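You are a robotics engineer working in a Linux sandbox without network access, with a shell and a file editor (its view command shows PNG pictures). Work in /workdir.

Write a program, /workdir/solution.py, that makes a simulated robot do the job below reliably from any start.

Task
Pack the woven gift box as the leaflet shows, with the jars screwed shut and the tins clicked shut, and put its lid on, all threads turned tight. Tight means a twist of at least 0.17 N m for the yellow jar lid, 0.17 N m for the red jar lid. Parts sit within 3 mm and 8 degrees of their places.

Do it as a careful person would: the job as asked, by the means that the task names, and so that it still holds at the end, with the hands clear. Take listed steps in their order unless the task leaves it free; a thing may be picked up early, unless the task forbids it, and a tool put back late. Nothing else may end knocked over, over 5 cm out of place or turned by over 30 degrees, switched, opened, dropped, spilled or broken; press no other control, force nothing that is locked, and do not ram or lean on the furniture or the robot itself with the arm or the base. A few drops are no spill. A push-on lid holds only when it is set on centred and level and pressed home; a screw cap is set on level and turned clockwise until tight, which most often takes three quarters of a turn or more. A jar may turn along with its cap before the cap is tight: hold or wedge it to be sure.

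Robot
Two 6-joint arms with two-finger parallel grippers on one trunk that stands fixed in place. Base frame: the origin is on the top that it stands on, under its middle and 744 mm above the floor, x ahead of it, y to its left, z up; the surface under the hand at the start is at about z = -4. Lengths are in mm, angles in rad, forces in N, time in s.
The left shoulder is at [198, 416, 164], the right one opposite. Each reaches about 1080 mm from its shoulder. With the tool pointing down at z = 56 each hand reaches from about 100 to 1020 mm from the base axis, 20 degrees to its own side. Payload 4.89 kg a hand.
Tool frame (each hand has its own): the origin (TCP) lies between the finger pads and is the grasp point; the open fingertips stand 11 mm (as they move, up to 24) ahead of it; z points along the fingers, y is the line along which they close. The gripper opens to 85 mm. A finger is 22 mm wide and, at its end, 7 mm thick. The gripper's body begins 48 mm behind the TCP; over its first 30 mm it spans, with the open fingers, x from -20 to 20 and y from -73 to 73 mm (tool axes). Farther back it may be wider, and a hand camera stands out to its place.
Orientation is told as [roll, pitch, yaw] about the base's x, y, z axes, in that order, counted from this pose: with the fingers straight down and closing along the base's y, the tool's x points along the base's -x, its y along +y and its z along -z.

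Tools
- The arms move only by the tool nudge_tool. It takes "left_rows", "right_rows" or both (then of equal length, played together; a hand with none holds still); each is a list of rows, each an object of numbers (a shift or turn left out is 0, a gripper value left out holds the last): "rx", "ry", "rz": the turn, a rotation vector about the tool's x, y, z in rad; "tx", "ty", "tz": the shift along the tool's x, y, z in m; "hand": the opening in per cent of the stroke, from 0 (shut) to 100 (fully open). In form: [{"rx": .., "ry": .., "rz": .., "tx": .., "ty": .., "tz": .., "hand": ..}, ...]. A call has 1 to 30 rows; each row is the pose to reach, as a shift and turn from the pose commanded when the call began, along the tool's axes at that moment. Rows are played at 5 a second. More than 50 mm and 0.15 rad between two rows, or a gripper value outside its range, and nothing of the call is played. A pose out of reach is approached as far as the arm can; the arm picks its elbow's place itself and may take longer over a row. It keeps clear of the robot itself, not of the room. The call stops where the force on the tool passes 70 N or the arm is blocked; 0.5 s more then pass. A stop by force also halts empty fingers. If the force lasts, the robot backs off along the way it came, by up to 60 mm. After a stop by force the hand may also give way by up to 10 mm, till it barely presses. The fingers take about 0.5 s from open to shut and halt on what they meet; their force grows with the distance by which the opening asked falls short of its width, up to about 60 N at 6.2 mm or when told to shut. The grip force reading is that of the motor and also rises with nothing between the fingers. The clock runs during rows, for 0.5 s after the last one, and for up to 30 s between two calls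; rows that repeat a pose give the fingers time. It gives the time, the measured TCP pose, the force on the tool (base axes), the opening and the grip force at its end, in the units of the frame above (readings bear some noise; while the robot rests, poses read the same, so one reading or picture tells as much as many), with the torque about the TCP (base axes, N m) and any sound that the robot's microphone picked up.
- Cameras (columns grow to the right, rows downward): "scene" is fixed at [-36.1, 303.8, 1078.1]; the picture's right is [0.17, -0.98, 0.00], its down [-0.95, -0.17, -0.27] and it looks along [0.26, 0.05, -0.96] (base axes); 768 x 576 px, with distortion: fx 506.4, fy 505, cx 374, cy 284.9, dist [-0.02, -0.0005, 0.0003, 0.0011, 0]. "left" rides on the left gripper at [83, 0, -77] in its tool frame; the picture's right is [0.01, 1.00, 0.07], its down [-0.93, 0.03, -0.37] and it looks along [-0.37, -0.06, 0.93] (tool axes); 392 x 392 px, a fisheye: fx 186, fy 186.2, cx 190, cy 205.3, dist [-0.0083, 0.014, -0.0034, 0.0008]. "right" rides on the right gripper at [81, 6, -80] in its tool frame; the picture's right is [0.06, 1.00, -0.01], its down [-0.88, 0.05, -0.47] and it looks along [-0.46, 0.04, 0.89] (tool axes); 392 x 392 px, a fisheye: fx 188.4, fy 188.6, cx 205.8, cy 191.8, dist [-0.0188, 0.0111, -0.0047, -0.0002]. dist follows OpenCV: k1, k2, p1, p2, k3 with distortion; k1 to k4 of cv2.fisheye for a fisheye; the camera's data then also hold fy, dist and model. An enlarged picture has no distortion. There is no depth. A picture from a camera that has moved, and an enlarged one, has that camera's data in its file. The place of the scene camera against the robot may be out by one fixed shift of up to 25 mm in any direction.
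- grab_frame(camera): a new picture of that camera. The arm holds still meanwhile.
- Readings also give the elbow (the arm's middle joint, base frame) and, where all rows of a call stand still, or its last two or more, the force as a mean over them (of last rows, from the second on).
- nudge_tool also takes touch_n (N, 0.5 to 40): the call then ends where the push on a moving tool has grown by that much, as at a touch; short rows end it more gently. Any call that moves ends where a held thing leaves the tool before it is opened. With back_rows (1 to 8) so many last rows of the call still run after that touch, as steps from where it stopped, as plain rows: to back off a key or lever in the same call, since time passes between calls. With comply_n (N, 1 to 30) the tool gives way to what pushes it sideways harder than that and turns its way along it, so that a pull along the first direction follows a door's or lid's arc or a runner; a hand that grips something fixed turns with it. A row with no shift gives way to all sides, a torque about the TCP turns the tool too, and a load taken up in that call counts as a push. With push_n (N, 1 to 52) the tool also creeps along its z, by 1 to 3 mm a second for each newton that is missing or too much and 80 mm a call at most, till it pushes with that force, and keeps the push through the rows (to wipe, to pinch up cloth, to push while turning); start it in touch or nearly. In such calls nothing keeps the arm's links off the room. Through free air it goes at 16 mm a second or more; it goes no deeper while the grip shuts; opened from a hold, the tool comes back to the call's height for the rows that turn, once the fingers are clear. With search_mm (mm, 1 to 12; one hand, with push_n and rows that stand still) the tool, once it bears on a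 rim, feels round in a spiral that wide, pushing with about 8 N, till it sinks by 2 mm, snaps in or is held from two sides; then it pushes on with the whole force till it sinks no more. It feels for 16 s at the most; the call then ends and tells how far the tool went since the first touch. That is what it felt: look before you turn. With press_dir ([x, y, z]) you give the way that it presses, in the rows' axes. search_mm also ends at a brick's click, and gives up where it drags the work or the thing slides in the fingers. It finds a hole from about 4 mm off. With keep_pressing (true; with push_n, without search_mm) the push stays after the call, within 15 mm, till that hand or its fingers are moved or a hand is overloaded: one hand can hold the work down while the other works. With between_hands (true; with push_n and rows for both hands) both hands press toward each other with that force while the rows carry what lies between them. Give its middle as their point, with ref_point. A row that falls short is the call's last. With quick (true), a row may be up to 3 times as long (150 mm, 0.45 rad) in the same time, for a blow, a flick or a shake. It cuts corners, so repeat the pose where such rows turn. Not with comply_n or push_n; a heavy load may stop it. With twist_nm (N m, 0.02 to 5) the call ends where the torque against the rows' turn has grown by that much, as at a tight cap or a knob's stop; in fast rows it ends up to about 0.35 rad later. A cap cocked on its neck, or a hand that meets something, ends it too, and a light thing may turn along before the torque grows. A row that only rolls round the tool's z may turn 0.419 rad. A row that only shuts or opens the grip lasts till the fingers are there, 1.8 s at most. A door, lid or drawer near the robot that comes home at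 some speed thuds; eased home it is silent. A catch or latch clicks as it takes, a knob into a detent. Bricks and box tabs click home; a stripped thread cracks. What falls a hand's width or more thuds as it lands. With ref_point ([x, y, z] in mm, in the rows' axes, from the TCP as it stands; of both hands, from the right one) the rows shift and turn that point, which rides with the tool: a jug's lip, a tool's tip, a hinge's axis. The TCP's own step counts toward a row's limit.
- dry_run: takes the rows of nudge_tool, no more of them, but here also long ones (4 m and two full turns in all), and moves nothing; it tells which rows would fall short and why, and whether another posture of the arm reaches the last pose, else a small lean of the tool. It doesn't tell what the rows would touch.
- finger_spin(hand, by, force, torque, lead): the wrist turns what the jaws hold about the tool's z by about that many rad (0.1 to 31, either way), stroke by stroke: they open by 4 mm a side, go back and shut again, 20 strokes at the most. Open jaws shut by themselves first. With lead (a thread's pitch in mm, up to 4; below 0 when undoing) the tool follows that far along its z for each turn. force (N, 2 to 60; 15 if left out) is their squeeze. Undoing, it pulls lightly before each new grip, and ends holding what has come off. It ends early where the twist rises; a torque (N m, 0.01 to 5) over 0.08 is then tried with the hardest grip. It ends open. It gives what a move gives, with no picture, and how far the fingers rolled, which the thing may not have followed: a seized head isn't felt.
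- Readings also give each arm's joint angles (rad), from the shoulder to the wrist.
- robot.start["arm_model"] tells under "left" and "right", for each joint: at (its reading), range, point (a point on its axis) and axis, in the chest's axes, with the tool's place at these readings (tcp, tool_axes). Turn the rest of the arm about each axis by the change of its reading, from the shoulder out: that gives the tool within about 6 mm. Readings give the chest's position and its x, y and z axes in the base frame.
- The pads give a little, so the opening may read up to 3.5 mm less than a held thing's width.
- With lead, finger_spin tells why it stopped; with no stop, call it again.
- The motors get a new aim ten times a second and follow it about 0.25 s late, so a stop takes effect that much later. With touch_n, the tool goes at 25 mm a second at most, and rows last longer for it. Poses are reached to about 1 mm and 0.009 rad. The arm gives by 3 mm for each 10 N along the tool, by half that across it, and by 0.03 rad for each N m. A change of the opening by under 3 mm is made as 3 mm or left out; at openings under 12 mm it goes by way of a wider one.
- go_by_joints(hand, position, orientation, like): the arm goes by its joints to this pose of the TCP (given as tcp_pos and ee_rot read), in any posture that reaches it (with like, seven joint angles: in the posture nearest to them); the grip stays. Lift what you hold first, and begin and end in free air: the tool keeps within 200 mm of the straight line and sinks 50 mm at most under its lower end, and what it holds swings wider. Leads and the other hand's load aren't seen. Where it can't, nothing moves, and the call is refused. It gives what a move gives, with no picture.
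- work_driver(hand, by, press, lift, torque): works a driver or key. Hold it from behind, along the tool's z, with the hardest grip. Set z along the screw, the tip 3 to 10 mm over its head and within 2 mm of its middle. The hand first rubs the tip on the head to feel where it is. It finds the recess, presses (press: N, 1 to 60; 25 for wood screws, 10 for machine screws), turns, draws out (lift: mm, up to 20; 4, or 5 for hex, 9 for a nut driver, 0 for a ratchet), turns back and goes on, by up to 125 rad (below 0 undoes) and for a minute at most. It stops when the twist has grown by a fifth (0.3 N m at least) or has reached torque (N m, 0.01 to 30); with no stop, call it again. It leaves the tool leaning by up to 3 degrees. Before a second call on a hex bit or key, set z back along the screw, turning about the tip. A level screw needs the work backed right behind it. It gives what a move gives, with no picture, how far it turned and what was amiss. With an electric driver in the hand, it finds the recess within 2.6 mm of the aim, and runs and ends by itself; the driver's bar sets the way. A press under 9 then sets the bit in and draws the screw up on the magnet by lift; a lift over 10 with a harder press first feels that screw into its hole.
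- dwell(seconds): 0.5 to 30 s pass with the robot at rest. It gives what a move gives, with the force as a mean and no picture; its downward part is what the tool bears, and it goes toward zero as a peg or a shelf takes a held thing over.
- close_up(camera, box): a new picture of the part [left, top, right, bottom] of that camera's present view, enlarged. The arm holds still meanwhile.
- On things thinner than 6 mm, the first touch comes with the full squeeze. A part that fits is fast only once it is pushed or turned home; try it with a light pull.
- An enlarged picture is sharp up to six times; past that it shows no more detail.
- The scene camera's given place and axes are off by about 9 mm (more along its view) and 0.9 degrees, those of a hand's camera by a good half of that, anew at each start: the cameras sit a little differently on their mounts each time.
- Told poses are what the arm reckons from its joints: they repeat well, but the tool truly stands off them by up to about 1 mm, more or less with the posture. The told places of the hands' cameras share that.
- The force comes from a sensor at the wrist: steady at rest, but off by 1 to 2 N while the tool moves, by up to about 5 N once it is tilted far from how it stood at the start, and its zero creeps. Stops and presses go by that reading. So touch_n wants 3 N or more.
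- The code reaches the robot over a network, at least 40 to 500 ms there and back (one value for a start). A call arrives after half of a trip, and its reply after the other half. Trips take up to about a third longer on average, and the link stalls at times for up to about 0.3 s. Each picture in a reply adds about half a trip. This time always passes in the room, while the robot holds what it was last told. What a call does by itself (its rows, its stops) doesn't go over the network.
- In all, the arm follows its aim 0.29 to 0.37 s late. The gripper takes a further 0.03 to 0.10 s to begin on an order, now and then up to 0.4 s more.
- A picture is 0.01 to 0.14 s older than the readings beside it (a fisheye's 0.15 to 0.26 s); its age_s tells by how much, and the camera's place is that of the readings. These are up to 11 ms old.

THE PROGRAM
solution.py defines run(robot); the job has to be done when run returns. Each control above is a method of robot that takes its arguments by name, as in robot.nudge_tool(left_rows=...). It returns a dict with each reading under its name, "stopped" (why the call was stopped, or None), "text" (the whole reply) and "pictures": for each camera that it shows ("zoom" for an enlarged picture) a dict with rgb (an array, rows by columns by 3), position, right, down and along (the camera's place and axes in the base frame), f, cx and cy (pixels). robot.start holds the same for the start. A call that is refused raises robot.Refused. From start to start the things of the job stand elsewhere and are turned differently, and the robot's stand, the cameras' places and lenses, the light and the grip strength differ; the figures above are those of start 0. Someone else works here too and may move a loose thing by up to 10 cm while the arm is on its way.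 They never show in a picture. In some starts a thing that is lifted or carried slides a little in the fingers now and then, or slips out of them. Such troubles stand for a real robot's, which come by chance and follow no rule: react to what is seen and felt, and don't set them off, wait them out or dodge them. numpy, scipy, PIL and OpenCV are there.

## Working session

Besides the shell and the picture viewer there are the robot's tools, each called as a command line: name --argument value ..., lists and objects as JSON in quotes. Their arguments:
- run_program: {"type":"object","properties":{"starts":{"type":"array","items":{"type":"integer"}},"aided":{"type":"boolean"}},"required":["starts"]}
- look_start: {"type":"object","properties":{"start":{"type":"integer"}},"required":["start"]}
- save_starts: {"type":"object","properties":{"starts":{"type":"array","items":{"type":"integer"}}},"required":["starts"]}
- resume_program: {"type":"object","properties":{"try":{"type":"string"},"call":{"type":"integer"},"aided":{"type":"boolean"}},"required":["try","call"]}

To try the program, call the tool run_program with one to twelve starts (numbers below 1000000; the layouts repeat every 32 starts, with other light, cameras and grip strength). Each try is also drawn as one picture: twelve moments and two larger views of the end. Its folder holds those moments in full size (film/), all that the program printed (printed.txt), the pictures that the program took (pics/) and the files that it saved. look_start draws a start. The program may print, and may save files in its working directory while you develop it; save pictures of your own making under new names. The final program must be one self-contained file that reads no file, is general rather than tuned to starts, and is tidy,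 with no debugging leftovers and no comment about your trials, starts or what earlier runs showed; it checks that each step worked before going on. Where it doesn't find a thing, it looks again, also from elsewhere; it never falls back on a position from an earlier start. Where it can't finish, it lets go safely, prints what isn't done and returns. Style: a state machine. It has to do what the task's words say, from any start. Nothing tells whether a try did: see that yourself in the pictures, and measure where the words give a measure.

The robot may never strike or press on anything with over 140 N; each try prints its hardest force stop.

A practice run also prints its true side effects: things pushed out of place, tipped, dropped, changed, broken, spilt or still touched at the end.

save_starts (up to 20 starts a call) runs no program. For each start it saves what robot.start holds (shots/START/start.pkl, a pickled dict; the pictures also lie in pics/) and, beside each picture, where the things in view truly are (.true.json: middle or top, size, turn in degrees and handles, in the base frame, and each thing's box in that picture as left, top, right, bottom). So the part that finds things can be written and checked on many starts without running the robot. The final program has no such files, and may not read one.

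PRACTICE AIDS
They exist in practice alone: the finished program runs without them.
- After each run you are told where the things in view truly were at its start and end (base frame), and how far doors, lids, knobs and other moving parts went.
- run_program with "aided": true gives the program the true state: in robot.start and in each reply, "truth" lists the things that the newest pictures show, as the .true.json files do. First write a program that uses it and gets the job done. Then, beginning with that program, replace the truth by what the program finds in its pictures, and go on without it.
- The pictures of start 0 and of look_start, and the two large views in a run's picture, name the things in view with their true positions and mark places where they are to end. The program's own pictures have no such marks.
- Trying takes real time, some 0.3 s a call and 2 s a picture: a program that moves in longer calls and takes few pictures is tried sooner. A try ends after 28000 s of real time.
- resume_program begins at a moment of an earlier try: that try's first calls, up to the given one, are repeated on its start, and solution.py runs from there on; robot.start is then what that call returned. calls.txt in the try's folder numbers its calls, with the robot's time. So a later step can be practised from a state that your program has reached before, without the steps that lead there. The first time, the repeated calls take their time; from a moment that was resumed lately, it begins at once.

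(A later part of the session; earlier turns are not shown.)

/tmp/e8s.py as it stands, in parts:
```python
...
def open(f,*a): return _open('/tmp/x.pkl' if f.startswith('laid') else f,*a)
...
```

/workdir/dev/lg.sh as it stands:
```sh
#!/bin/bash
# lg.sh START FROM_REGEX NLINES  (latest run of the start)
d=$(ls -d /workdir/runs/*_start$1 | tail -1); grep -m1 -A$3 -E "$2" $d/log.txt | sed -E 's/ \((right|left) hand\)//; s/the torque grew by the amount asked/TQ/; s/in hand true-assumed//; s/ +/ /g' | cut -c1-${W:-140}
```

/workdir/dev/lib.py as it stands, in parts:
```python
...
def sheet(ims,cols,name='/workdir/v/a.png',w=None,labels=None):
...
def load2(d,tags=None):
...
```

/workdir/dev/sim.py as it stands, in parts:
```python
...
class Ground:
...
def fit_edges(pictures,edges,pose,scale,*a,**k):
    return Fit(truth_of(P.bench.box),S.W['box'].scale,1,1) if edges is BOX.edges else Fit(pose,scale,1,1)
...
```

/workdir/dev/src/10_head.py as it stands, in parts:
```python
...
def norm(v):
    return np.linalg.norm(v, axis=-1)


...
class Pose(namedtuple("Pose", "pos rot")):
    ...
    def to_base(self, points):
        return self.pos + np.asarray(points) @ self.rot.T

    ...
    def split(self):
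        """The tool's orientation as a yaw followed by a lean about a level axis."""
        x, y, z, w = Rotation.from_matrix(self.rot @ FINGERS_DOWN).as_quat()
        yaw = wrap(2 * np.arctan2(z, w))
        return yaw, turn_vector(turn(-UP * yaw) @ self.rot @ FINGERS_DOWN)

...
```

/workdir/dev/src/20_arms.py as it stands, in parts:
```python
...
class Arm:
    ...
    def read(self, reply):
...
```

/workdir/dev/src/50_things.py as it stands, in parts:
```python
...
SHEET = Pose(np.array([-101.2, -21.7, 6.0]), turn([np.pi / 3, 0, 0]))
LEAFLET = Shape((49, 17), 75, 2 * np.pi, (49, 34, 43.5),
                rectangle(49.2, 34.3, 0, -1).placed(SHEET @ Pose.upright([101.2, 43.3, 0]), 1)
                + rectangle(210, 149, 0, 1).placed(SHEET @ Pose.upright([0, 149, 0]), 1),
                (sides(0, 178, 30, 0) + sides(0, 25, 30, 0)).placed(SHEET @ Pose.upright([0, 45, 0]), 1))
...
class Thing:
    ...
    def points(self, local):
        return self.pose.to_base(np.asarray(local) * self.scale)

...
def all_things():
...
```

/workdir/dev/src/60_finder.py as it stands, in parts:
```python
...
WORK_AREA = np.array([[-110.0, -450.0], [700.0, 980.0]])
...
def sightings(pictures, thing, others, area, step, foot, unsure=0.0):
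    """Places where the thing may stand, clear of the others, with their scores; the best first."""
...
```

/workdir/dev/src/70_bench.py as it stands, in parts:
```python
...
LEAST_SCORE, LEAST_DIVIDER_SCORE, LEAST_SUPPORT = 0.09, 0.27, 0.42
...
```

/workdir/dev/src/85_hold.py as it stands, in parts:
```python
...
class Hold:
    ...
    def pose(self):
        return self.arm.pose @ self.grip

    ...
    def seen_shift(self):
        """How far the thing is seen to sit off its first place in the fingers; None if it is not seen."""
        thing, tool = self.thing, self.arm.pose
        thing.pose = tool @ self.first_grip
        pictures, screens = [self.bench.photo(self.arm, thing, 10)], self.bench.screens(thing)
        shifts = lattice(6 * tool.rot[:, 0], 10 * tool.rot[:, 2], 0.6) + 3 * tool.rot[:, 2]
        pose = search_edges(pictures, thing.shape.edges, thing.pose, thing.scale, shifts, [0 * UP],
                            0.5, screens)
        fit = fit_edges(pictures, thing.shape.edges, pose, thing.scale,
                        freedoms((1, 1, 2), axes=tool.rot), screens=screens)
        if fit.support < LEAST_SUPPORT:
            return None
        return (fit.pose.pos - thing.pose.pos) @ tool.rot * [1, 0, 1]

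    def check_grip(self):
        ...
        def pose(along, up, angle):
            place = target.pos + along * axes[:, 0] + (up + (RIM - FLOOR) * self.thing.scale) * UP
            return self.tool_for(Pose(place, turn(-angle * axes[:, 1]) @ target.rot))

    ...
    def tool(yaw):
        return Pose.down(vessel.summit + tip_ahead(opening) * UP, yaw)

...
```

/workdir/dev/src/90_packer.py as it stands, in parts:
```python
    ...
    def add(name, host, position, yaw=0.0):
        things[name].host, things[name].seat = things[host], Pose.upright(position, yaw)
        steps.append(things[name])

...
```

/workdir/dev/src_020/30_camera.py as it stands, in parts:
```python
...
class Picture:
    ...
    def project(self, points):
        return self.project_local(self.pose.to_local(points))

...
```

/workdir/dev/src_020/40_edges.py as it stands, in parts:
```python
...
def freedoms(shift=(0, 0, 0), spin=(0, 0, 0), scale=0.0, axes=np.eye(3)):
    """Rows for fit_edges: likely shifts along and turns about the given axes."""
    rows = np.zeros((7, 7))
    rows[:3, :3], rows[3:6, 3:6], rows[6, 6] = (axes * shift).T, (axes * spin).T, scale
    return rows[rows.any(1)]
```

```bash
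cd /workdir && grep -h -E "grip w (3|4)[0-9].*first" runs/02[3-7]_start*/log.txt runs/031_start*/log.txt | sed -E 's/.*sup //' | cut -c1-4 | sort | uniq -c | head -12 | tr '\n' ';'; echo; cat dev/lib.py | head -60; python3 -m pyflakes --version
```

```text
      1 0.51;      1 0.54;      1 0.70;      1 0.74;      1 0.75;      2 0.77;      2 0.78;      4 0.79;      3 0.80;      4 0.81;     10 0.82;      1 0.83;
import glob,pickle,sys,json,time
sys.path.insert(0,'/workdir/dev')
for _f in sorted(glob.glob('/workdir/dev/src/*.py')): exec(compile(open(_f).read(),_f,'exec'))
np.set_printoptions(linewidth=200,suppress=True,precision=2)
class NS:
    def __init__(_s,**k): _s.__dict__.update(k)
def load(d):
    P,T=pickle.load(open(d+'/pics.pkl','rb'))
    cams={h:NS(correction=Pose(np.zeros(3),np.eye(3)),arm=NS(side=h)) for h in('left','right')}
    out=[]
    for p in P:
        q=Picture(p,cams[p['hand']],p['balls']); q.d=p; q.tag=p['tag']; q.hand=p['hand']; out.append(q)
    return out,T,cams
def sheet(ims,cols,name='/workdir/v/a.png',w=None,labels=None):
    o=[]
    for i,im in enumerate(ims):
        im=np.clip(im,0,255).astype('uint8')
        if im.ndim==2: im=np.dstack([im]*3)
        if w: im=cv2.resize(im,(w,int(w*im.shape[0]/im.shape[1])),interpolation=cv2.INTER_AREA if w<im.shape[1] else cv2.INTER_CUBIC)
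        im=np.ascontiguousarray(im[:,:,::-1])
        if labels: cv2.putText(im,str(labels[i]),(3,12),0,.42,(0,255,255),1)
        o.append(im)
    H=max(i.shape[0] for i in o);W=max(i.shape[1] for i in o)
    o=[np.pad(i,((0,H-i.shape[0]),(0,W-i.shape[1]),(0,0))) for i in o]
    while len(o)%cols: o.append(o[0]*0)
    cv2.imwrite(name,np.vstack([np.hstack(o[i:i+cols]) for i in range(0,len(o),cols)]))
def corr(c): return np.r_[c.correction.pos,turn_vector(c.correction.rot)*1000]
def draw(p,placed,im=None,k=1,col=(0,255,0)):
    im=cv2.resize(p.rgb,None,fx=k,fy=k,interpolation=cv2.INTER_CUBIC) if im is None else im
    for uv in (p.project(placed.points)+.5)*k-.5: cv2.circle(im,tuple(np.round(np.clip(uv,-99,9999)*16).astype(int).tolist()),12,col,-1,cv2.LINE_AA,4)
    return im
def tpose(t): return Pose(at_height(t['centre'],t['foot_top_z'][0]),turn(UP*np.radians(t['yaw'])))
def tscale(T):
    d={t['name']:t for t in T}; return (d['woven gift box']['size'][0]+d['woven lid']['size'][0]+d['long divider']['size'][0])/(188.2+189.2+166)
def rundir(s):
    return sorted(d for d in glob.glob(f'/workdir/runs/*_start{s}') if glob.glob(d+'/meta.pkl'))[-1] if isinstance(s,int) else s
def load2(d,tags=None):
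    d=rundir(d); M,T=pickle.load(open(d+'/meta.pkl','rb'))
    F=sorted((f for f in glob.glob(d+'/pics/*.png') if not f.split('/')[-1].startswith('000_')),key=lambda f:int(f.split('/')[-1].split('_')[0]))
    assert len(F)==len(M),(len(F),len(M))
    cams={h:NS(correction=Pose(np.zeros(3),np.eye(3)),arm=NS(side=h)) for h in('left','right')}
    out=[]
    for i,(f,p) in enumerate(zip(F,M)):
        cams[p['hand']].correction=Pose(*p['fix'])
        if tags and not p['tag'].startswith(tags): continue
        q=Picture(dict(p,rgb=cv2.imread(f)[:,:,::-1].copy()),cams[p['hand']],p['balls']); q.d=p; q.tag=p['tag']; q.hand=p['hand']; q.index=i; out.append(q)
    for h,c in cams.items():
        S=[q for q in out if q.hand==h and q.tag=='survey']
        if S and not c.correction.pos.any():
            f=d+'/fix_%s.pkl'%h
            if not glob.glob(f): calibrate(c,S); pickle.dump(tuple(c.correction),open(f,'wb'))
            c.correction=Pose(*pickle.load(open(f,'rb')))
    return out,T,cams
TN={'box':'woven gift box','yellow jar':'yellow turmeric jar','red jar':'red ginger jar','green tin':'green fingerroot tin','blue tin':'blue galangal tin','yellow lid':'yellow jar lid','red lid':'red jar lid','green lid':'green tin lid','blue lid':'blue tin lid','purple carton':'purple tea carton','white carton':'white tea carton','divider holder':'short divider 1'}

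class Loader(pickle.Unpickler):
    def persistent_load(self,p): return globals()[p[1]] if p[0]=='g' else None
def state(s,k=0):
    p=Loader(open(rundir(s)+'/state%d.pkl'%k,'rb')).load(); p.rig.obstacles=p.bench.obstacles; return p
def first_truth(d):
python3.13: No module named pyflakes
```

```bash
cd /workdir && W=150 dev/lg.sh 219 'divider did not touch' 0; grep -n -B14 -A14 -m1 'divider did not touch' runs/031_start219/log.txt | sed -E 's/ +/ /g' | cut -c1-150; echo; grep -n -B7 -A12 -m1 'fingers met' runs/031_start219/log.txt | sed -E 's/ +/ /g' | cut -c1-170
```

```text
SLOT_IN: the divider did not touch the box's rim
53- # 135 push_n=12 [209.1 72.6 59.6] yaw -1.45 lean [3 4] F [ 1 0 12] T -0.02 w 3.3
54-CHECK first short divider right # 138 t 282.5
55- m8 box [175.7 92.2 0.5] d [0.2 0.5 0.0] sup 0.97 0.96 
56- m9 first short divider [206.8 96.3 5.8] d [-0.3 -0.4 -0.1] sup 0.99 0.98 
57- => [('first short divider', [0.72, 0.91, 0.0], True)]
58-GRASP second short divider right # 144 t 287.3 yaw -1.7 lean 0.0 [16, 18] False
59- m10 second short divider [405.0 139.9 5.8] d [0.1 0.3 0.0] sup 0.98 0.98 
60- m11 second short divider [404.9 139.8 6.6] d [-0.1 -0.1 0.8] sup 0.99 0.98 
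61- grip w 3.3/3.2 F 53 
62-CARRY second short divider right # 152 t 299.9
63- m12 box [175.2 92.6 0.8] d [-0.5 0.4 0.3] sup 0.98 0.97 
64- grip w 3.3/3.2 F 53 
65-SLOT_IN second short divider right # 161 t 323.1
66- felt dz 0.0 
67:SLOT_IN: the divider did not touch the box's rim
68-CARRY second short divider right # 164 t 330.8
69- m13 box [174.8 94.0 0.7] d [-0.4 1.4 -0.1] sup 0.98 0.97 
70- grip w 3.3/3.2 F 53 
71-SLOT_IN second short divider right # 170 t 339.6
72- # 172 touch_n=3 row 17 (right hand): touch [141.7 116.7 106.2] yaw 1.68 lean [-3 65] F [0 0 1] T -0.02 w 3.3
73- # 177 touch_n=6 row 18 (right hand): touch [141.6 112.4 59.8] yaw 1.69 lean [ 0 -1] F [ 0 -1 1] T -0.01 w 3.3
74- height 0.7
75- felt dz 1.2 
76- # 178 push_n=12 [141.6 112.3 59.5] yaw 1.69 lean [0 4] F [ 0 0 11] T -0.01 w 3.3
77-CHECK second short divider right # 181 t 364.3
78- m14 box [174.7 91.7 0.7] d [-0.1 -2.3 -0.0] sup 0.98 0.96 
79- m15 second short divider [144.2 88.0 5.6] d [0.1 2.1 0.3] sup 0.99 0.98 
80- => [('second short divider', [0.11, 0.63, 0.01], True)]
81-GRASP yellow jar right # 187 t 369.2 yaw -2.9 lean 0.0 [10.5, 18.0] False

118-CHECK green tin left # 289 t 559.5
119- m29 box [174.9 91.2 -0.1] d [ 0.1 -0.1 -0.1] sup 0.97 0.94 
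120- m30 green tin [239.2 68.1 4.3] d [-0.4 0.2 -1.4] sup 0.70 0.63 
121- => [('green tin', [0.61, 0.14, 0.0], True)]
122-GRASP blue tin left # 295 t 564.2 yaw 2.6 lean 0.0 [10.5, 18.0] False
123- m31 blue tin [213.9 308.5 0.4] d [0.2 0.6 1.1] sup 0.48 0.49 
124- m32 blue tin [213.7 308.7 -0.3] d [-0.1 0.2 -0.7] sup 0.65 0.59 
125:GRASP: the fingers met something at the blue tin
126-GRASP blue tin right # 304 t 584.5 yaw -2.9 lean 0.0 [10.5, 18.0] False
127- m33 blue tin [214.0 308.4 0.4] d [ 0.3 -0.2 0.0] sup 0.83 0.84 
128- m34 blue tin [213.8 308.3 0.5] d [-0.2 -0.1 0.1] sup 0.59 0.59 
129- grip w 40.0/39.9 F 17 
130-CARRY blue tin right # 314 t 614.5
131- m35 box [174.7 91.6 0.6] d [-0.2 0.4 0.7] sup 0.98 0.96 
132- grip w 40.0/39.9 F 17 
133-SET_DOWN blue tin right # 321 t 632.6
134- # 324 touch_n=4.0 row 5 (right hand): touch [117.6 54.3 95.1] yaw 1.17 lean [-2 -1] F [0 0 1] T 0.01 w 40.0
135-CHECK blue tin right # 326 t 645.6
136- m36 box [174.8 91.5 0.4] d [ 0.0 -0.1 -0.2] sup 0.99 0.98 
137- m37 blue tin [117.2 53.7 4.6] d [-0.1 -0.1 -0.8] sup 0.67 0.57 
```

```bash
cd /workdir && cat runs/02[2-7]_start*/log.txt runs/031_start*/log.txt | awk '/^[A-Z_]+ /{st=$1; nm=$2} /grip w (3|4)[0-9].*first/{s=$0; sub(/.*sup /,"",s); s=s+0; if(st=="GRASP")f=s; else if(st=="CARRY") printf "%.2f(%.2f %s)\n", s/f, s, nm}' | sort | head -12 | tr '\n' ' '; python3 - <<'E'
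import sys; sys.path.insert(0,'/workdir/dev')
from lib import *
ims=[];lab=[]
for s in (199,205,221):
    P,T,c=load2(s,'read_leaflet')
    for p in P: ims.append(p.rgb); lab.append(str(s))
sheet(ims[0::2]+ims[1::2],3,labels=lab[0::2]+lab[1::2])
E
```

```text
0.34(0.33 red) 0.52(0.51 red) 0.69(0.54 green) 0.71(0.70 yellow) 0.81(0.77 yellow) 0.82(0.80 red) 0.82(0.80 red) 0.83(0.81 red) 0.83(0.81 red) 0.83(0.81 yellow) 0.84(0.82 red) 0.84(0.82 red) 
```

View /workdir/v/a.png

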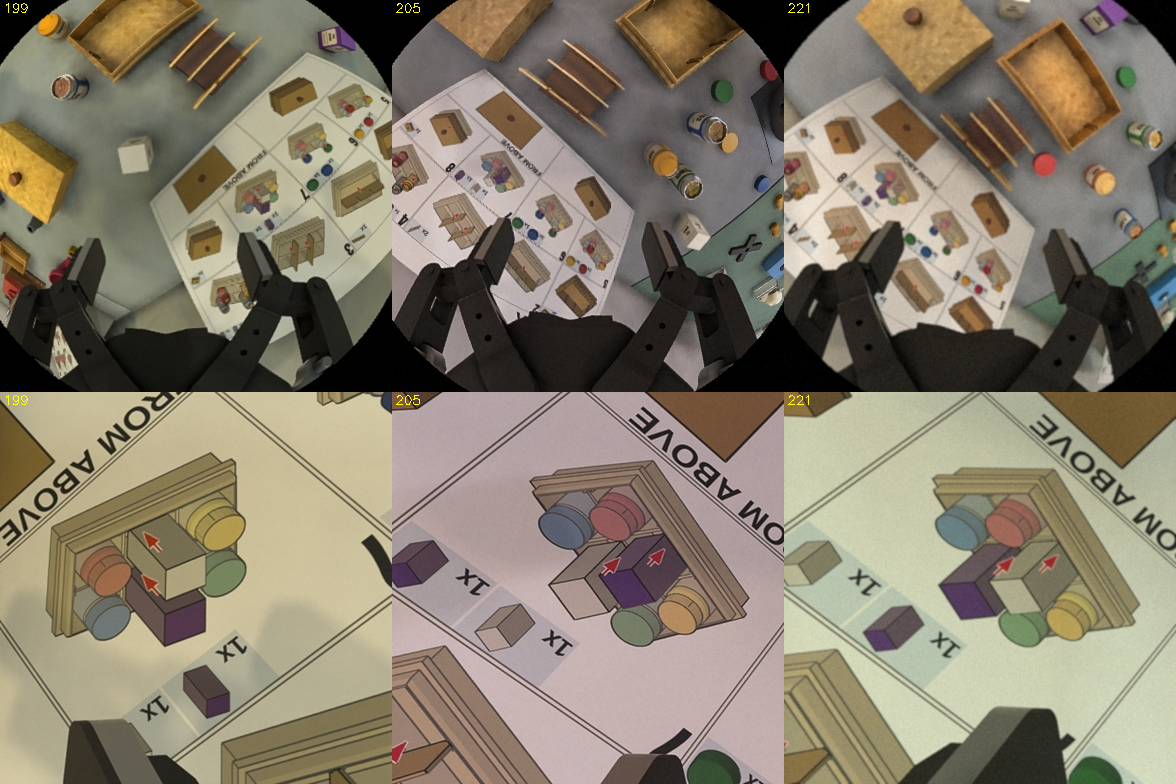

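```bash
cd /workdir && grep -n -E "^SHEET|^DRAWN_CELLS|^LEAFLET" -A2 dev/src/50_things.py | head -20; cat > dev/lf.py <<'E'
import sys; sys.path.insert(0,'/workdir/dev')
from lib import *
import os
ims=[];lab=[]
for s in map(int,sys.argv[1:]):
    P,T,c=load2(s,('read_leaflet','survey'))
    S=[p for p in P if p.tag=='survey'][:18]; R=[p for p in P if p.tag!='survey']
    g=Ground(S,-4.0); th=all_things()['leaflet']
    sc,seen=max(sightings(S,th,[],np.array(WORK_AREA,float),4.0,-4.0,0.05),key=lambda c:c[0])
    fit=fit_edges([R[0]],LEAFLET.edges,seen.pose,seen.scale,freedoms((5,5,2),(0,0,0.02)),(10,5,3),0.8); seen.pose=fit.pose
    u,v=np.meshgrid(np.arange(-210,210,1.1),np.arange(297,0,-1.1)); pts=seen.points(SHEET.to_base(np.dstack([u,v,0*u])))
    uv=R[0].project(pts).astype('f4'); ims.append(cv2.remap(R[0].rgb,uv[...,0],uv[...,1],cv2.INTER_CUBIC)*1.3); lab.append(s)
sheet(ims,4,labels=lab)
E
python3 dev/lf.py 199 201 202 204 205 209 215 216 219 221 223 224
```

```text
127:SHEET = Pose(np.array([-101.2, -21.7, 6.0]), turn([np.pi / 3, 0, 0]))
128:LEAFLET = Shape((49, 17), 75, 2 * np.pi, (49, 34, 43.5),
129-                rectangle(49.2, 34.3, 0, -1).placed(SHEET @ Pose.upright([101.2, 43.3, 0]), 1)
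130-                + rectangle(210, 149, 0, 1).placed(SHEET @ Pose.upright([0, 149, 0]), 1),
--
132:DRAWN_CELLS = {       # where the picture of the filled box shows the top of what is in each cell
133-    (-1, -1): (29, 136, 0), (0, -1): (46, 139.5, 0), (1, -1): (63.5, 124.5, 0),
134-    (-1, 1): (37, 148, 0), (0, 1): (54.5, 152, 0), (1, 1): (72, 137, 0)}
```

View /workdir/v/a.png

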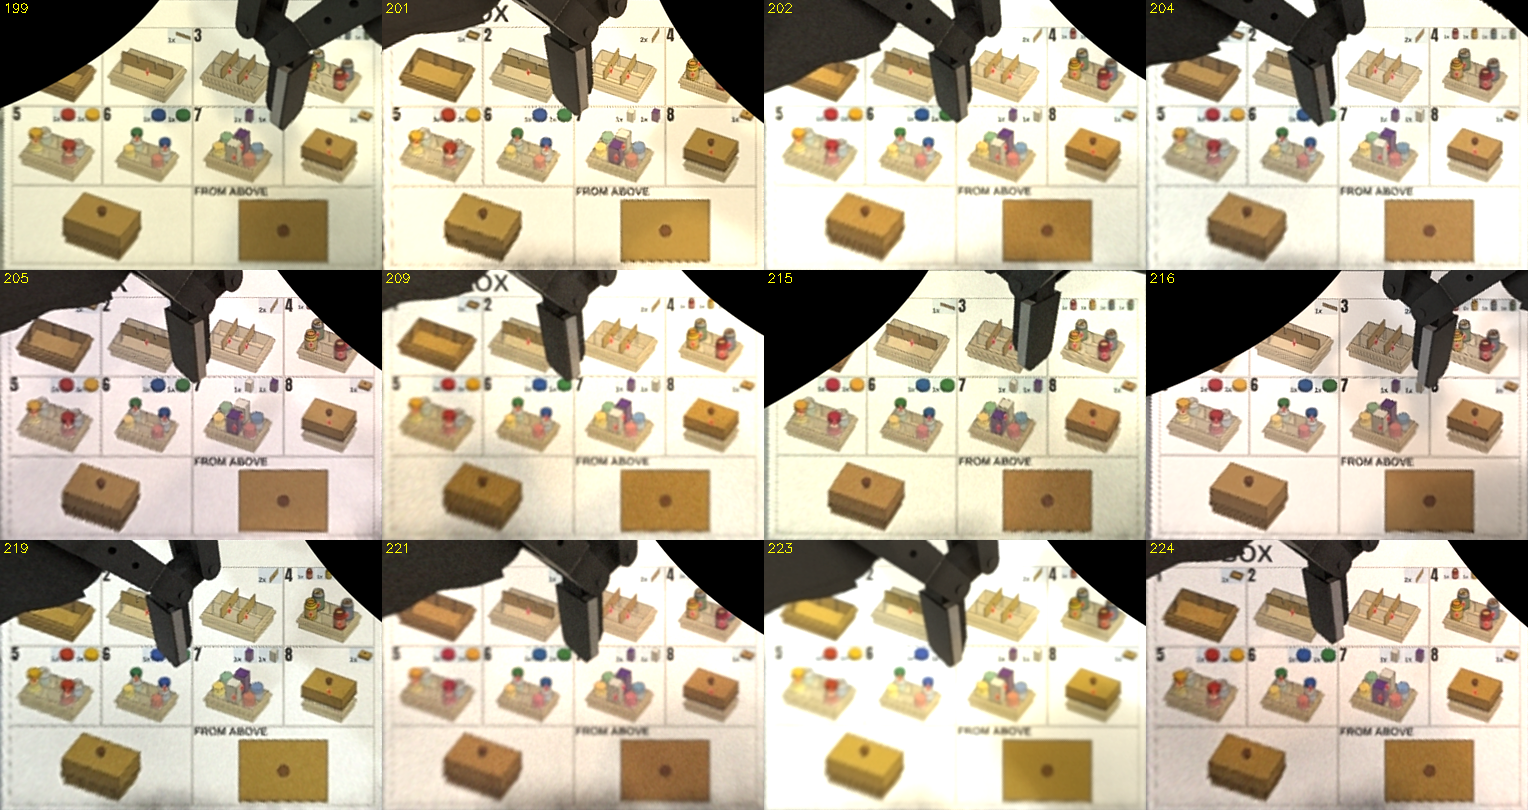

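```bash
cd /workdir && python3 - <<'E'
exec(open('dev/ed.py').read())
print(open('dev/ed.py').read()[:600])
E
python3 - <<'E'
import re
f='/workdir/dev/src/85_hold.py'; s=open(f).read()
a='''        if fit.support < LEAST_SUPPORT:
            return None
        return (fit.pose.pos - thing.pose.pos) @ tool.rot * [1, 0, 1]
'''
b='''        shift = (fit.pose.pos - thing.pose.pos) @ tool.rot * [1, 0, 1]
        return shift if fit.support > LEAST_SUPPORT + 0.04 * norm(shift) else None
'''
assert a in s; s=s.replace(a,b)
a='''        """How far the thing is seen to sit off its first place in the fingers; None if it is not seen."""
'''
b='''        """How far the thing is seen to sit off its first place in the fingers; None if it is not seen.

        The further off it seems to be, the more clearly it has to show.
        """
'''
assert a in s; s=s.replace(a,b); open(f,'w').write(s)
E
cat > dev/lint.py <<'E'
import ast,glob,re,collections
src=''.join(open(f).read() for f in sorted(glob.glob('/workdir/dev/src/*.py'))); tree=ast.parse(src)
loads=collections.Counter()
for n in ast.walk(tree):
    if isinstance(n,ast.Name) and isinstance(n.ctx,ast.Load): loads[n.id]+=1
    if isinstance(n,ast.Attribute) and isinstance(n.ctx,ast.Load): loads[n.attr]+=1
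defs=set()
for n in ast.walk(tree):
    if isinstance(n,(ast.FunctionDef,ast.ClassDef)): defs.add(n.name)
    if isinstance(n,ast.alias): defs.add(n.asname or n.name)
    if isinstance(n,ast.Name) and isinstance(n.ctx,ast.Store): defs.add(n.id)
    if isinstance(n,ast.Attribute) and isinstance(n.ctx,ast.Store): defs.add(n.attr)
print('never read:',sorted(d for d in defs if not loads[d] and not d.startswith('_') and not loads[d.upper()]))
for f in ast.walk(tree):
    if isinstance(f,ast.FunctionDef):
        L={n.id for n in ast.walk(f) if isinstance(n,ast.Name) and isinstance(n.ctx,ast.Load)}
        S={n.id for n in ast.walk(f) if isinstance(n,ast.Name) and isinstance(n.ctx,ast.Store)}|{a.arg for a in f.args.args}
        u=S-L-{'_','self'}
        if u: print('unused in',f.name,u)
print('long:',collections.Counter(len(l)//5*5 for l in src.split('\n') if len(l)>100))
print('no doc:',[f.name for f in ast.walk(tree) if isinstance(f,ast.FunctionDef) and not ast.get_docstring(f) and f.end_lineno-f.lineno>7])
E
python3 dev/lint.py
```

```text
import re,sys
def sub(f,a,b):
    p='/workdir/dev/src/'+f if '/' not in f else f; s=open(p).read(); assert s.count(a)==1,(f,s.count(a),a[:60]); open(p,'w').write(s.replace(a,b))
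def fn(f,name,new,n=None):
    "replace a whole def (with decorators kept)"
    p='/workdir/dev/src/'+f if '/' not in f else f; L=open(p).read().split('\n'); I=[i for i,l in enumerate(L) if re.match(r'\s*def %s\('%name,l)]; assert len(I)==1 or n is not None,(name,I); i=I[n or 0]
    ind=len(L[i])-len(L[i].lstrip()); j=i+1
    while j<len(L) and (not L[j].strip() or len(L[j])-len(L[j].lstrip())>ind): j+=1
    k=j
    wh
never read: []
unused in split {'x', 'y'}
long: Counter({100: 42, 105: 28, 110: 9, 115: 5})
no doc: ['all_things', '__init__', 'read', 'poses', 'call', '__init__', 'misses', 'blocks', '__init__', '__init__', '__init__', 'run', 'search', 'grasp', 'carry', 'fasten']
```

```bash
cd /workdir && sed -n 212,262p dev/src/20_arms.py; cat dev/src/50_things.py
```

```text
    fine = np.linspace(0, 1, 60)
    pos, rot = poses(fine)
    spins = norm(turn_vector(rot[1:] @ rot[:-1].transpose(0, 2, 1)))
    cost = np.r_[0, np.cumsum(np.maximum(norm(np.diff(pos, axis=0)) / 44, spins / 0.13) + 1e-6)]
    return [Pose(*p) for p in zip(*poses(np.interp(eased(cost[-1]) * cost[-1], cost, fine)))]


# ---------------------------------------------------------------- moving

CRUISE = 260.0                    # a height over whatever else may stand about
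CLOSEST, ROOMY = 8.0, 50.0        # gaps between the two arms
PARKS = [(swing, reach, height)
         for reach, height in ((400.0, 330.0), (330.0, 430.0))
         for swing in (-0.4, -0.9, -1.4, -1.9, -2.4, -2.85, 0.0)]


class Rig:
    """Moves the two arms, clear of each other and of the obstacles that it is told of."""

    def __init__(self, robot):
        self.robot = robot
        self.arms = [Arm(side, robot.start) for side in ("left", "right")]
        self.obstacles = lambda ignore: []
        self.sounds = []

    def other(self, arm):
        return self.arms[arm is self.arms[0]]

    def call(self, control, **arguments):
        try:
            reply = getattr(self.robot, control)(**arguments)
        except self.robot.Refused as refusal:
            raise Setback(f"{control} was refused: {refusal}") from refusal
        if "left_tcp_pos" in reply:
            for arm in self.arms:
                arm.read(reply)
        if reply.get("heard"):
            self.sounds.append(str(reply["heard"]))
        return reply

    def heard(self, *words):
        return any(word in sound for sound in self.sounds for word in words)

    # -- clearance

    def each_gap(self, arm, poses, opening=None, load=None, ignore=()):
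        """For each pose the gaps to the arm itself and to each obstacle; -inf out of reach."""
        pos, rot = stacked(poses)
        joints = arm.solve(pos, rot)
        reached = ~np.isnan(joints[:, 0])
        blocks = self.obstacles(ignore)
# ---------------------------------------------------------------- the things

class Tint(namedtuple("Tint", "hue vividness lightness")):
    """Ranges of colour, taken against the table's grey; the hue is in degrees."""

    def match(self, colours):
        hue = np.degrees(np.arctan2(colours[..., 2], colours[..., 1]))
        hue = wrap(hue - np.mean(self.hue), 360) + np.mean(self.hue)
        values = hue, norm(colours[..., 1:]), colours[..., 0]
        return np.exp(-sum(((value - np.clip(value, *limits)) / soft) ** 2
                           for value, limits, soft in zip(values, self, (8, 0.06, 0.12))))


class Mixed(tuple):
    """Any of several tints."""

    def match(self, colours):
        return np.max([tint.match(colours) for tint in self], 0)


WOOD = Tint((55, 82), (0.28, 0.8), (-0.9, 0.45))
PALE_WOOD = Tint((57, 85), (0.2, 0.7), (-0.15, 0.55))
DARK_WOOD = Tint((30, 75), (0.2, 0.6), (-0.9, -0.05))
PAPER = Tint((-180, 180), (0.0, 0.13), (0.22, 1.5))
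LABEL = Tint((-180, 180), (0.0, 0.25), (0.2, 1.5))


@dataclass(frozen=True, eq=False)
class Shape:
    """A kind of thing at scale 1, with its origin in the middle of its foot."""
    half: tuple
    height: float
    period: float             # the turn after which it looks the same; 0 if it is round
    top: tuple                # half sizes and height of the coloured patch seen from above
    edges: Edges
    mark: Edges = None        # where a second colour shows, such as a label's
    width: float = 0.0        # between the fingers
    depth: float = 0.0        # of the fingertips under its highest point
    squeeze: float = 0.0      # by which the opening asked falls short of its width
    hold_at: tuple = (0,)     # how far from its middle it may be taken, the best first

    def corners(self, margin=0.0):
        signs = np.array(list(itertools.product((-1, 1), (-1, 1), (0, 1))))
        return signs * [self.half[0] + margin, self.half[1] + margin, self.height]

    def balls(self):
        """Balls that cover it while it is carried."""
        radius = np.clip(0.45 * min(self.half), 5, 16)
        extents = np.maximum(np.r_[self.half, self.top[2] / 2] - 0.8 * radius, 0)
        axes = [np.linspace(-e, e, 1 + int(np.ceil(1.3 * e / radius))) for e in extents]
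        return np.array(list(itertools.product(*axes, [radius]))) + [0, 0, self.top[2] / 2, 0]

    def turns(self):
        """The turns that leave it as it is."""
        return np.arange(0, 2 * np.pi - 0.01, self.period or np.pi / 12)

    @property
    def margin(self):
        return min(0.3 * min(self.top[:2]) + 1, 10)

    def outline(self, margin):
        """Points that far outside the rim of the top patch, as many on each side."""
        half_x, half_y, z = self.top
        if not self.period:
            return ring(half_x + margin, z).points
        along = np.clip(0.06 * half_x / abs(margin), 1, 4) * margin
        return (sides(0, half_x + along, 0.6 * half_y, z, count=24)
                + sides(1, half_y + margin, 0.85 * half_x, z, count=24)).points


SIDE_ON = 1.8
FLOOR, RIM, LEDGE = 4.0, 50.0, 34.5
CELL = np.array([57.0, 28.4])


def divider(half, hold_at):
    edges = sides(1, 1.5, half - 4, 42, 1, count=24) + sides(0, half, 0.8, 41.5, count=6)
    return Shape((half, 1.5), 42, np.pi, (half, 1.5, 42), edges, None, 3, 16, 9, hold_at)


def cap(radius, top, below=None):
    edges = ring(radius, top - 1, slope=-0.2) + ring(radius, top - 15, slope=SIDE_ON)
    half = radius if below is None else below.half[0]
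    return Shape((half, half), top, 0, (radius, radius, top), edges, None, 2 * radius, 10, 8)


def hoops(radius, offsets):
    """Rings round a cylinder that lies along x."""
    first, *others = (ring(radius, offset, slope=np.pi / 2) for offset in offsets)
    return sum(others, first).placed(Pose.tipped(radius * UP, 0, 1), 1)


def roller(radius, half, *seams):
    """A lying cylinder with a coloured band between these seams at either end."""
    edges = sides(1, radius, 0.9 * seams[0], radius, count=20) + hoops(radius, np.outer((1, -1), seams).flat)
    return Shape((half, radius), 2 * radius, np.pi, (half, 0.95 * radius, 1.5 * radius), edges,
                 hoops(radius, np.multiply((1, -1), seams[0] - 2.5)))


BOX = Shape((94.1, 65.5), RIM, np.pi, (90, 62, 45), rectangle(83.7, 55.2, RIM, -1))
WOVEN_LID = Shape((94.6, 66), 84, np.pi, (93, 65, 60), rectangle(93.7, 65.1, 59.8),
                  ring(6, 83, count=12), 25, 14, 25)
LONG_DIVIDER, SHORT_DIVIDER = divider(83, (0, 14, -14)), divider(54.5, (24, 35, 16))
DIVIDERS = (LONG_DIVIDER, SHORT_DIVIDER)
HOLDER = Shape((46, 46), 19, np.pi / 2, (48, 48, 22), rectangle(45, 45, 19))
JAR = Shape((22, 22), 72, 0, (20, 20, 58),
            ring(21, 54.7) + ring(22, 48, slope=SIDE_ON) + ring(22, 12, slope=SIDE_ON),
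            ring(22, 45.7, slope=1.95) + ring(22, 14.2, slope=1.95), 34.6, 10.5, 4)
TIN = Shape((21, 21), 72, 0, (15, 15, 64),
            ring(17.9, 72, 1) + ring(17.1, 72, -1) + ring(21, 62.5, 1, -0.9, 24)
            + ring(21.1, 56.5, slope=SIDE_ON) + ring(21.1, 3, slope=SIDE_ON),
            ring(21, 52.7, slope=1.95) + ring(21, 6, slope=1.95), 37, 10.5, 4)
JAR_LID, TIN_LID = cap(20.5, 15), cap(21, 15)
SHUT_JAR, SHUT_TIN = cap(20.5, 76, JAR), cap(21, 76, TIN)
CARTON = Shape((20, 20), 75, np.pi / 2, (20, 20, 75),
               rectangle(20, 20, 75) + rectangle(20, 20, 0, slope=SIDE_ON), None, 40, 12)
TALL_SHAPES, CAPS = (JAR, TIN, CARTON), (JAR_LID, TIN_LID)
LYING = {         # what a fallen thing looks like, and how far from its foot the middle of that is
    JAR: (roller(22, 27.5, 18, 13.7), 30),
    TIN: (roller(21.1, 27, 26.7), 30),
    JAR_LID: (roller(20.5, 7.5, 7.5), 7.5),
    TIN_LID: (roller(21, 7.5, 7.5), 7.5),
    CARTON: (Shape((37.5, 20), 40, np.pi, (37.5, 20, 40),
                   rectangle(37.5, 20, 40) + rectangle(37.5, 20, 0, slope=SIDE_ON),
                   sides(0, 31, 14, 40)), 37.5)}

SHEET = Pose(np.array([-101.2, -21.7, 6.0]), turn([np.pi / 3, 0, 0]))
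LEAFLET = Shape((49, 17), 75, 2 * np.pi, (49, 34, 43.5),
                rectangle(49.2, 34.3, 0, -1).placed(SHEET @ Pose.upright([101.2, 43.3, 0]), 1)
                + rectangle(210, 149, 0, 1).placed(SHEET @ Pose.upright([0, 149, 0]), 1),
                (sides(0, 178, 30, 0) + sides(0, 25, 30, 0)).placed(SHEET @ Pose.upright([0, 45, 0]), 1))
DRAWN_CELLS = {       # where the picture of the filled box shows the top of what is in each cell
    (-1, -1): (29, 136, 0), (0, -1): (46, 139.5, 0), (1, -1): (63.5, 124.5, 0),
    (-1, 1): (37, 148, 0), (0, 1): (54.5, 152, 0), (1, 1): (72, 137, 0)}
INKS = {"yellow": Tint((60, 95), (0.25, 1.0), (-0.6, 0.0)),
        "red": Tint((5, 45), (0.18, 1.0), (-0.8, -0.1)),
        "green": Tint((125, 185), (0.12, 1.0), (-0.8, -0.1)),
        "blue": Tint((-145, -95), (0.15, 1.0), (-0.8, -0.1)),
        "purple": Tint((-75, -25), (0.2, 1.0), (-1.4, -0.3)),
        "white": Tint((-180, 180), (0.0, 0.12), (-0.4, 0.1))}


@dataclass(eq=False)
class Thing:
    name: str
    shape: Shape
    tint: Tint
    mark_tint: Tint = None
    pose: Pose = None
    scale: float = 1.0
    host: object = None       # what it goes into or onto
    seat: Pose = None         # its place there, at scale 1
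    packed: bool = False
    refuted: list = field(default_factory=list)      # places where a close look did not find it
    failed: list = field(default_factory=list)       # grasps that did not work out

    def points(self, local):
        return self.pose.to_base(np.asarray(local) * self.scale)

    @property
    def summit(self):
        corners = self.points(self.shape.corners())
        return at_height(corners.mean(0), corners[:, 2].max())

    def stance(self, tips):
        """Its pose against its stand-in's."""
        if tips == 1:
            return Pose.tipped(self.scale * np.array([-LYING[self.shape][1], 0, self.shape.half[0]]), 0, 1)
        return Pose.tipped(self.scale * self.shape.height * tips / 2 * UP, 0, tips)

    def stand_in(self, tips):
        """An upright thing that looks as this one does when it is tipped so many times."""
        pose = self.pose and self.pose @ self.stance(tips).inverse()
        if tips != 1:
            return replace(self, pose=pose)
        colour = self.mark_tint or self.tint
        return replace(self, pose=pose, shape=LYING[self.shape][0], mark_tint=colour,
                       tint=self.tint if self.shape in CAPS else Mixed((self.tint, colour, LABEL)))

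    @property
    def width(self):
        return self.shape.width * self.scale

    @property
    def place(self):
        """The pose in which it is to end."""
        return self.host.pose @ Pose(self.seat.pos * self.scale, self.seat.rot)

    @property
    def merged(self):
        """Whether it is a lid that has become part of its vessel."""
        return bool(self.host) and self.host.shape in (SHUT_JAR, SHUT_TIN)

    def cover(self, lid):
        """From now on a vessel is handled and looks like one thing with this lid, or with none."""
        bare = all_things()[self.name]
        self.shape = {JAR: SHUT_JAR, TIN: SHUT_TIN}[bare.shape] if lid else bare.shape
        self.tint = (lid or bare).tint

    def misplacement(self):
        """How far it is from its place: sideways, upward and in yaw."""
        miss = self.pose.pos - self.place.pos
        yaw = self.shape.period and wrap(self.pose.bearing - self.place.bearing, self.shape.period)
        return norm(miss[:2]), miss[2], abs(yaw)

    @property
    def near_place(self):
        return bool(self.host and self.pose and self.host.pose) and self.misplacement()[0] < 12

    def block(self, half_x, half_y, height):
        return Block.standing(self.pose.pos, self.pose.bearing, self.scale * half_x, self.scale * half_y,
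                              self.pose.pos[2] + self.scale * height, not self.shape.period)

    @property
    def blocks(self):
        if self.shape is BOX:
            return [self.block(*BOX.half, LEDGE), self.block(88, 59.5, RIM)]
        if self.shape is WOVEN_LID:
            return [self.block(*WOVEN_LID.half, 62), self.block(13, 13, WOVEN_LID.height)]
        if self.shape is LEAFLET:
            stand = Pose(self.points(SHEET.to_base([0, 149, -100])), self.pose.rot @ SHEET.rot)
            return [Block(stand, self.scale * np.array([212, 152, 102]))]
        if self.pose.tips:
            half = self.scale * np.r_[self.shape.half, self.shape.height / 2]
            return [Block(self.pose.ahead(half[2]), half, not self.shape.period)]
        return [self.block(*self.shape.half, self.shape.height)]


def all_things():
    return {thing.name: thing for thing in (
        Thing("woven lid", WOVEN_LID, WOOD, DARK_WOOD),
        Thing("box", BOX, WOOD),
        Thing("leaflet", LEAFLET, WOOD, PAPER),
        Thing("yellow jar", JAR, Tint((56, 82), (0.57, 1.6), (-0.65, 0.15)),
              Tint((62, 90), (0.45, 1.5), (-0.8, 0.1))),
        Thing("red jar", JAR, Tint((58, 81), (0.3, 0.58), (-0.28, 0.3)),
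              Tint((5, 48), (0.25, 1.3), (-1.2, -0.1))),
        Thing("green tin", TIN, Tint((58, 85), (0.23, 0.58), (-0.6, 0.15)),
              Tint((125, 185), (0.15, 0.7), (-1.2, -0.1))),
        Thing("blue tin", TIN, Tint((42, 73), (0.18, 0.58), (-0.6, 0.15)),
              Tint((-135, -100), (0.16, 0.9), (-1.2, -0.1))),
        Thing("yellow lid", JAR_LID, Tint((65, 93), (0.5, 1.8), (-0.45, 0.4))),
        Thing("red lid", JAR_LID, Tint((8, 50), (0.43, 1.3), (-0.85, 0.1))),
        Thing("green lid", TIN_LID, Tint((136, 183), (0.21, 0.7), (-0.85, 0.1))),
        Thing("blue lid", TIN_LID, Tint((-132, -104), (0.28, 0.9), (-0.85, 0.2))),
        Thing("purple carton", CARTON, Tint((-68, -32), (0.24, 0.7), (-0.7, 0.15))),
        Thing("white carton", CARTON, PAPER),
        Thing("divider holder", HOLDER, DARK_WOOD),
        Thing("long divider", LONG_DIVIDER, PALE_WOOD),
        Thing("first short divider", SHORT_DIVIDER, PALE_WOOD),
        Thing("second short divider", SHORT_DIVIDER, PALE_WOOD))}
```

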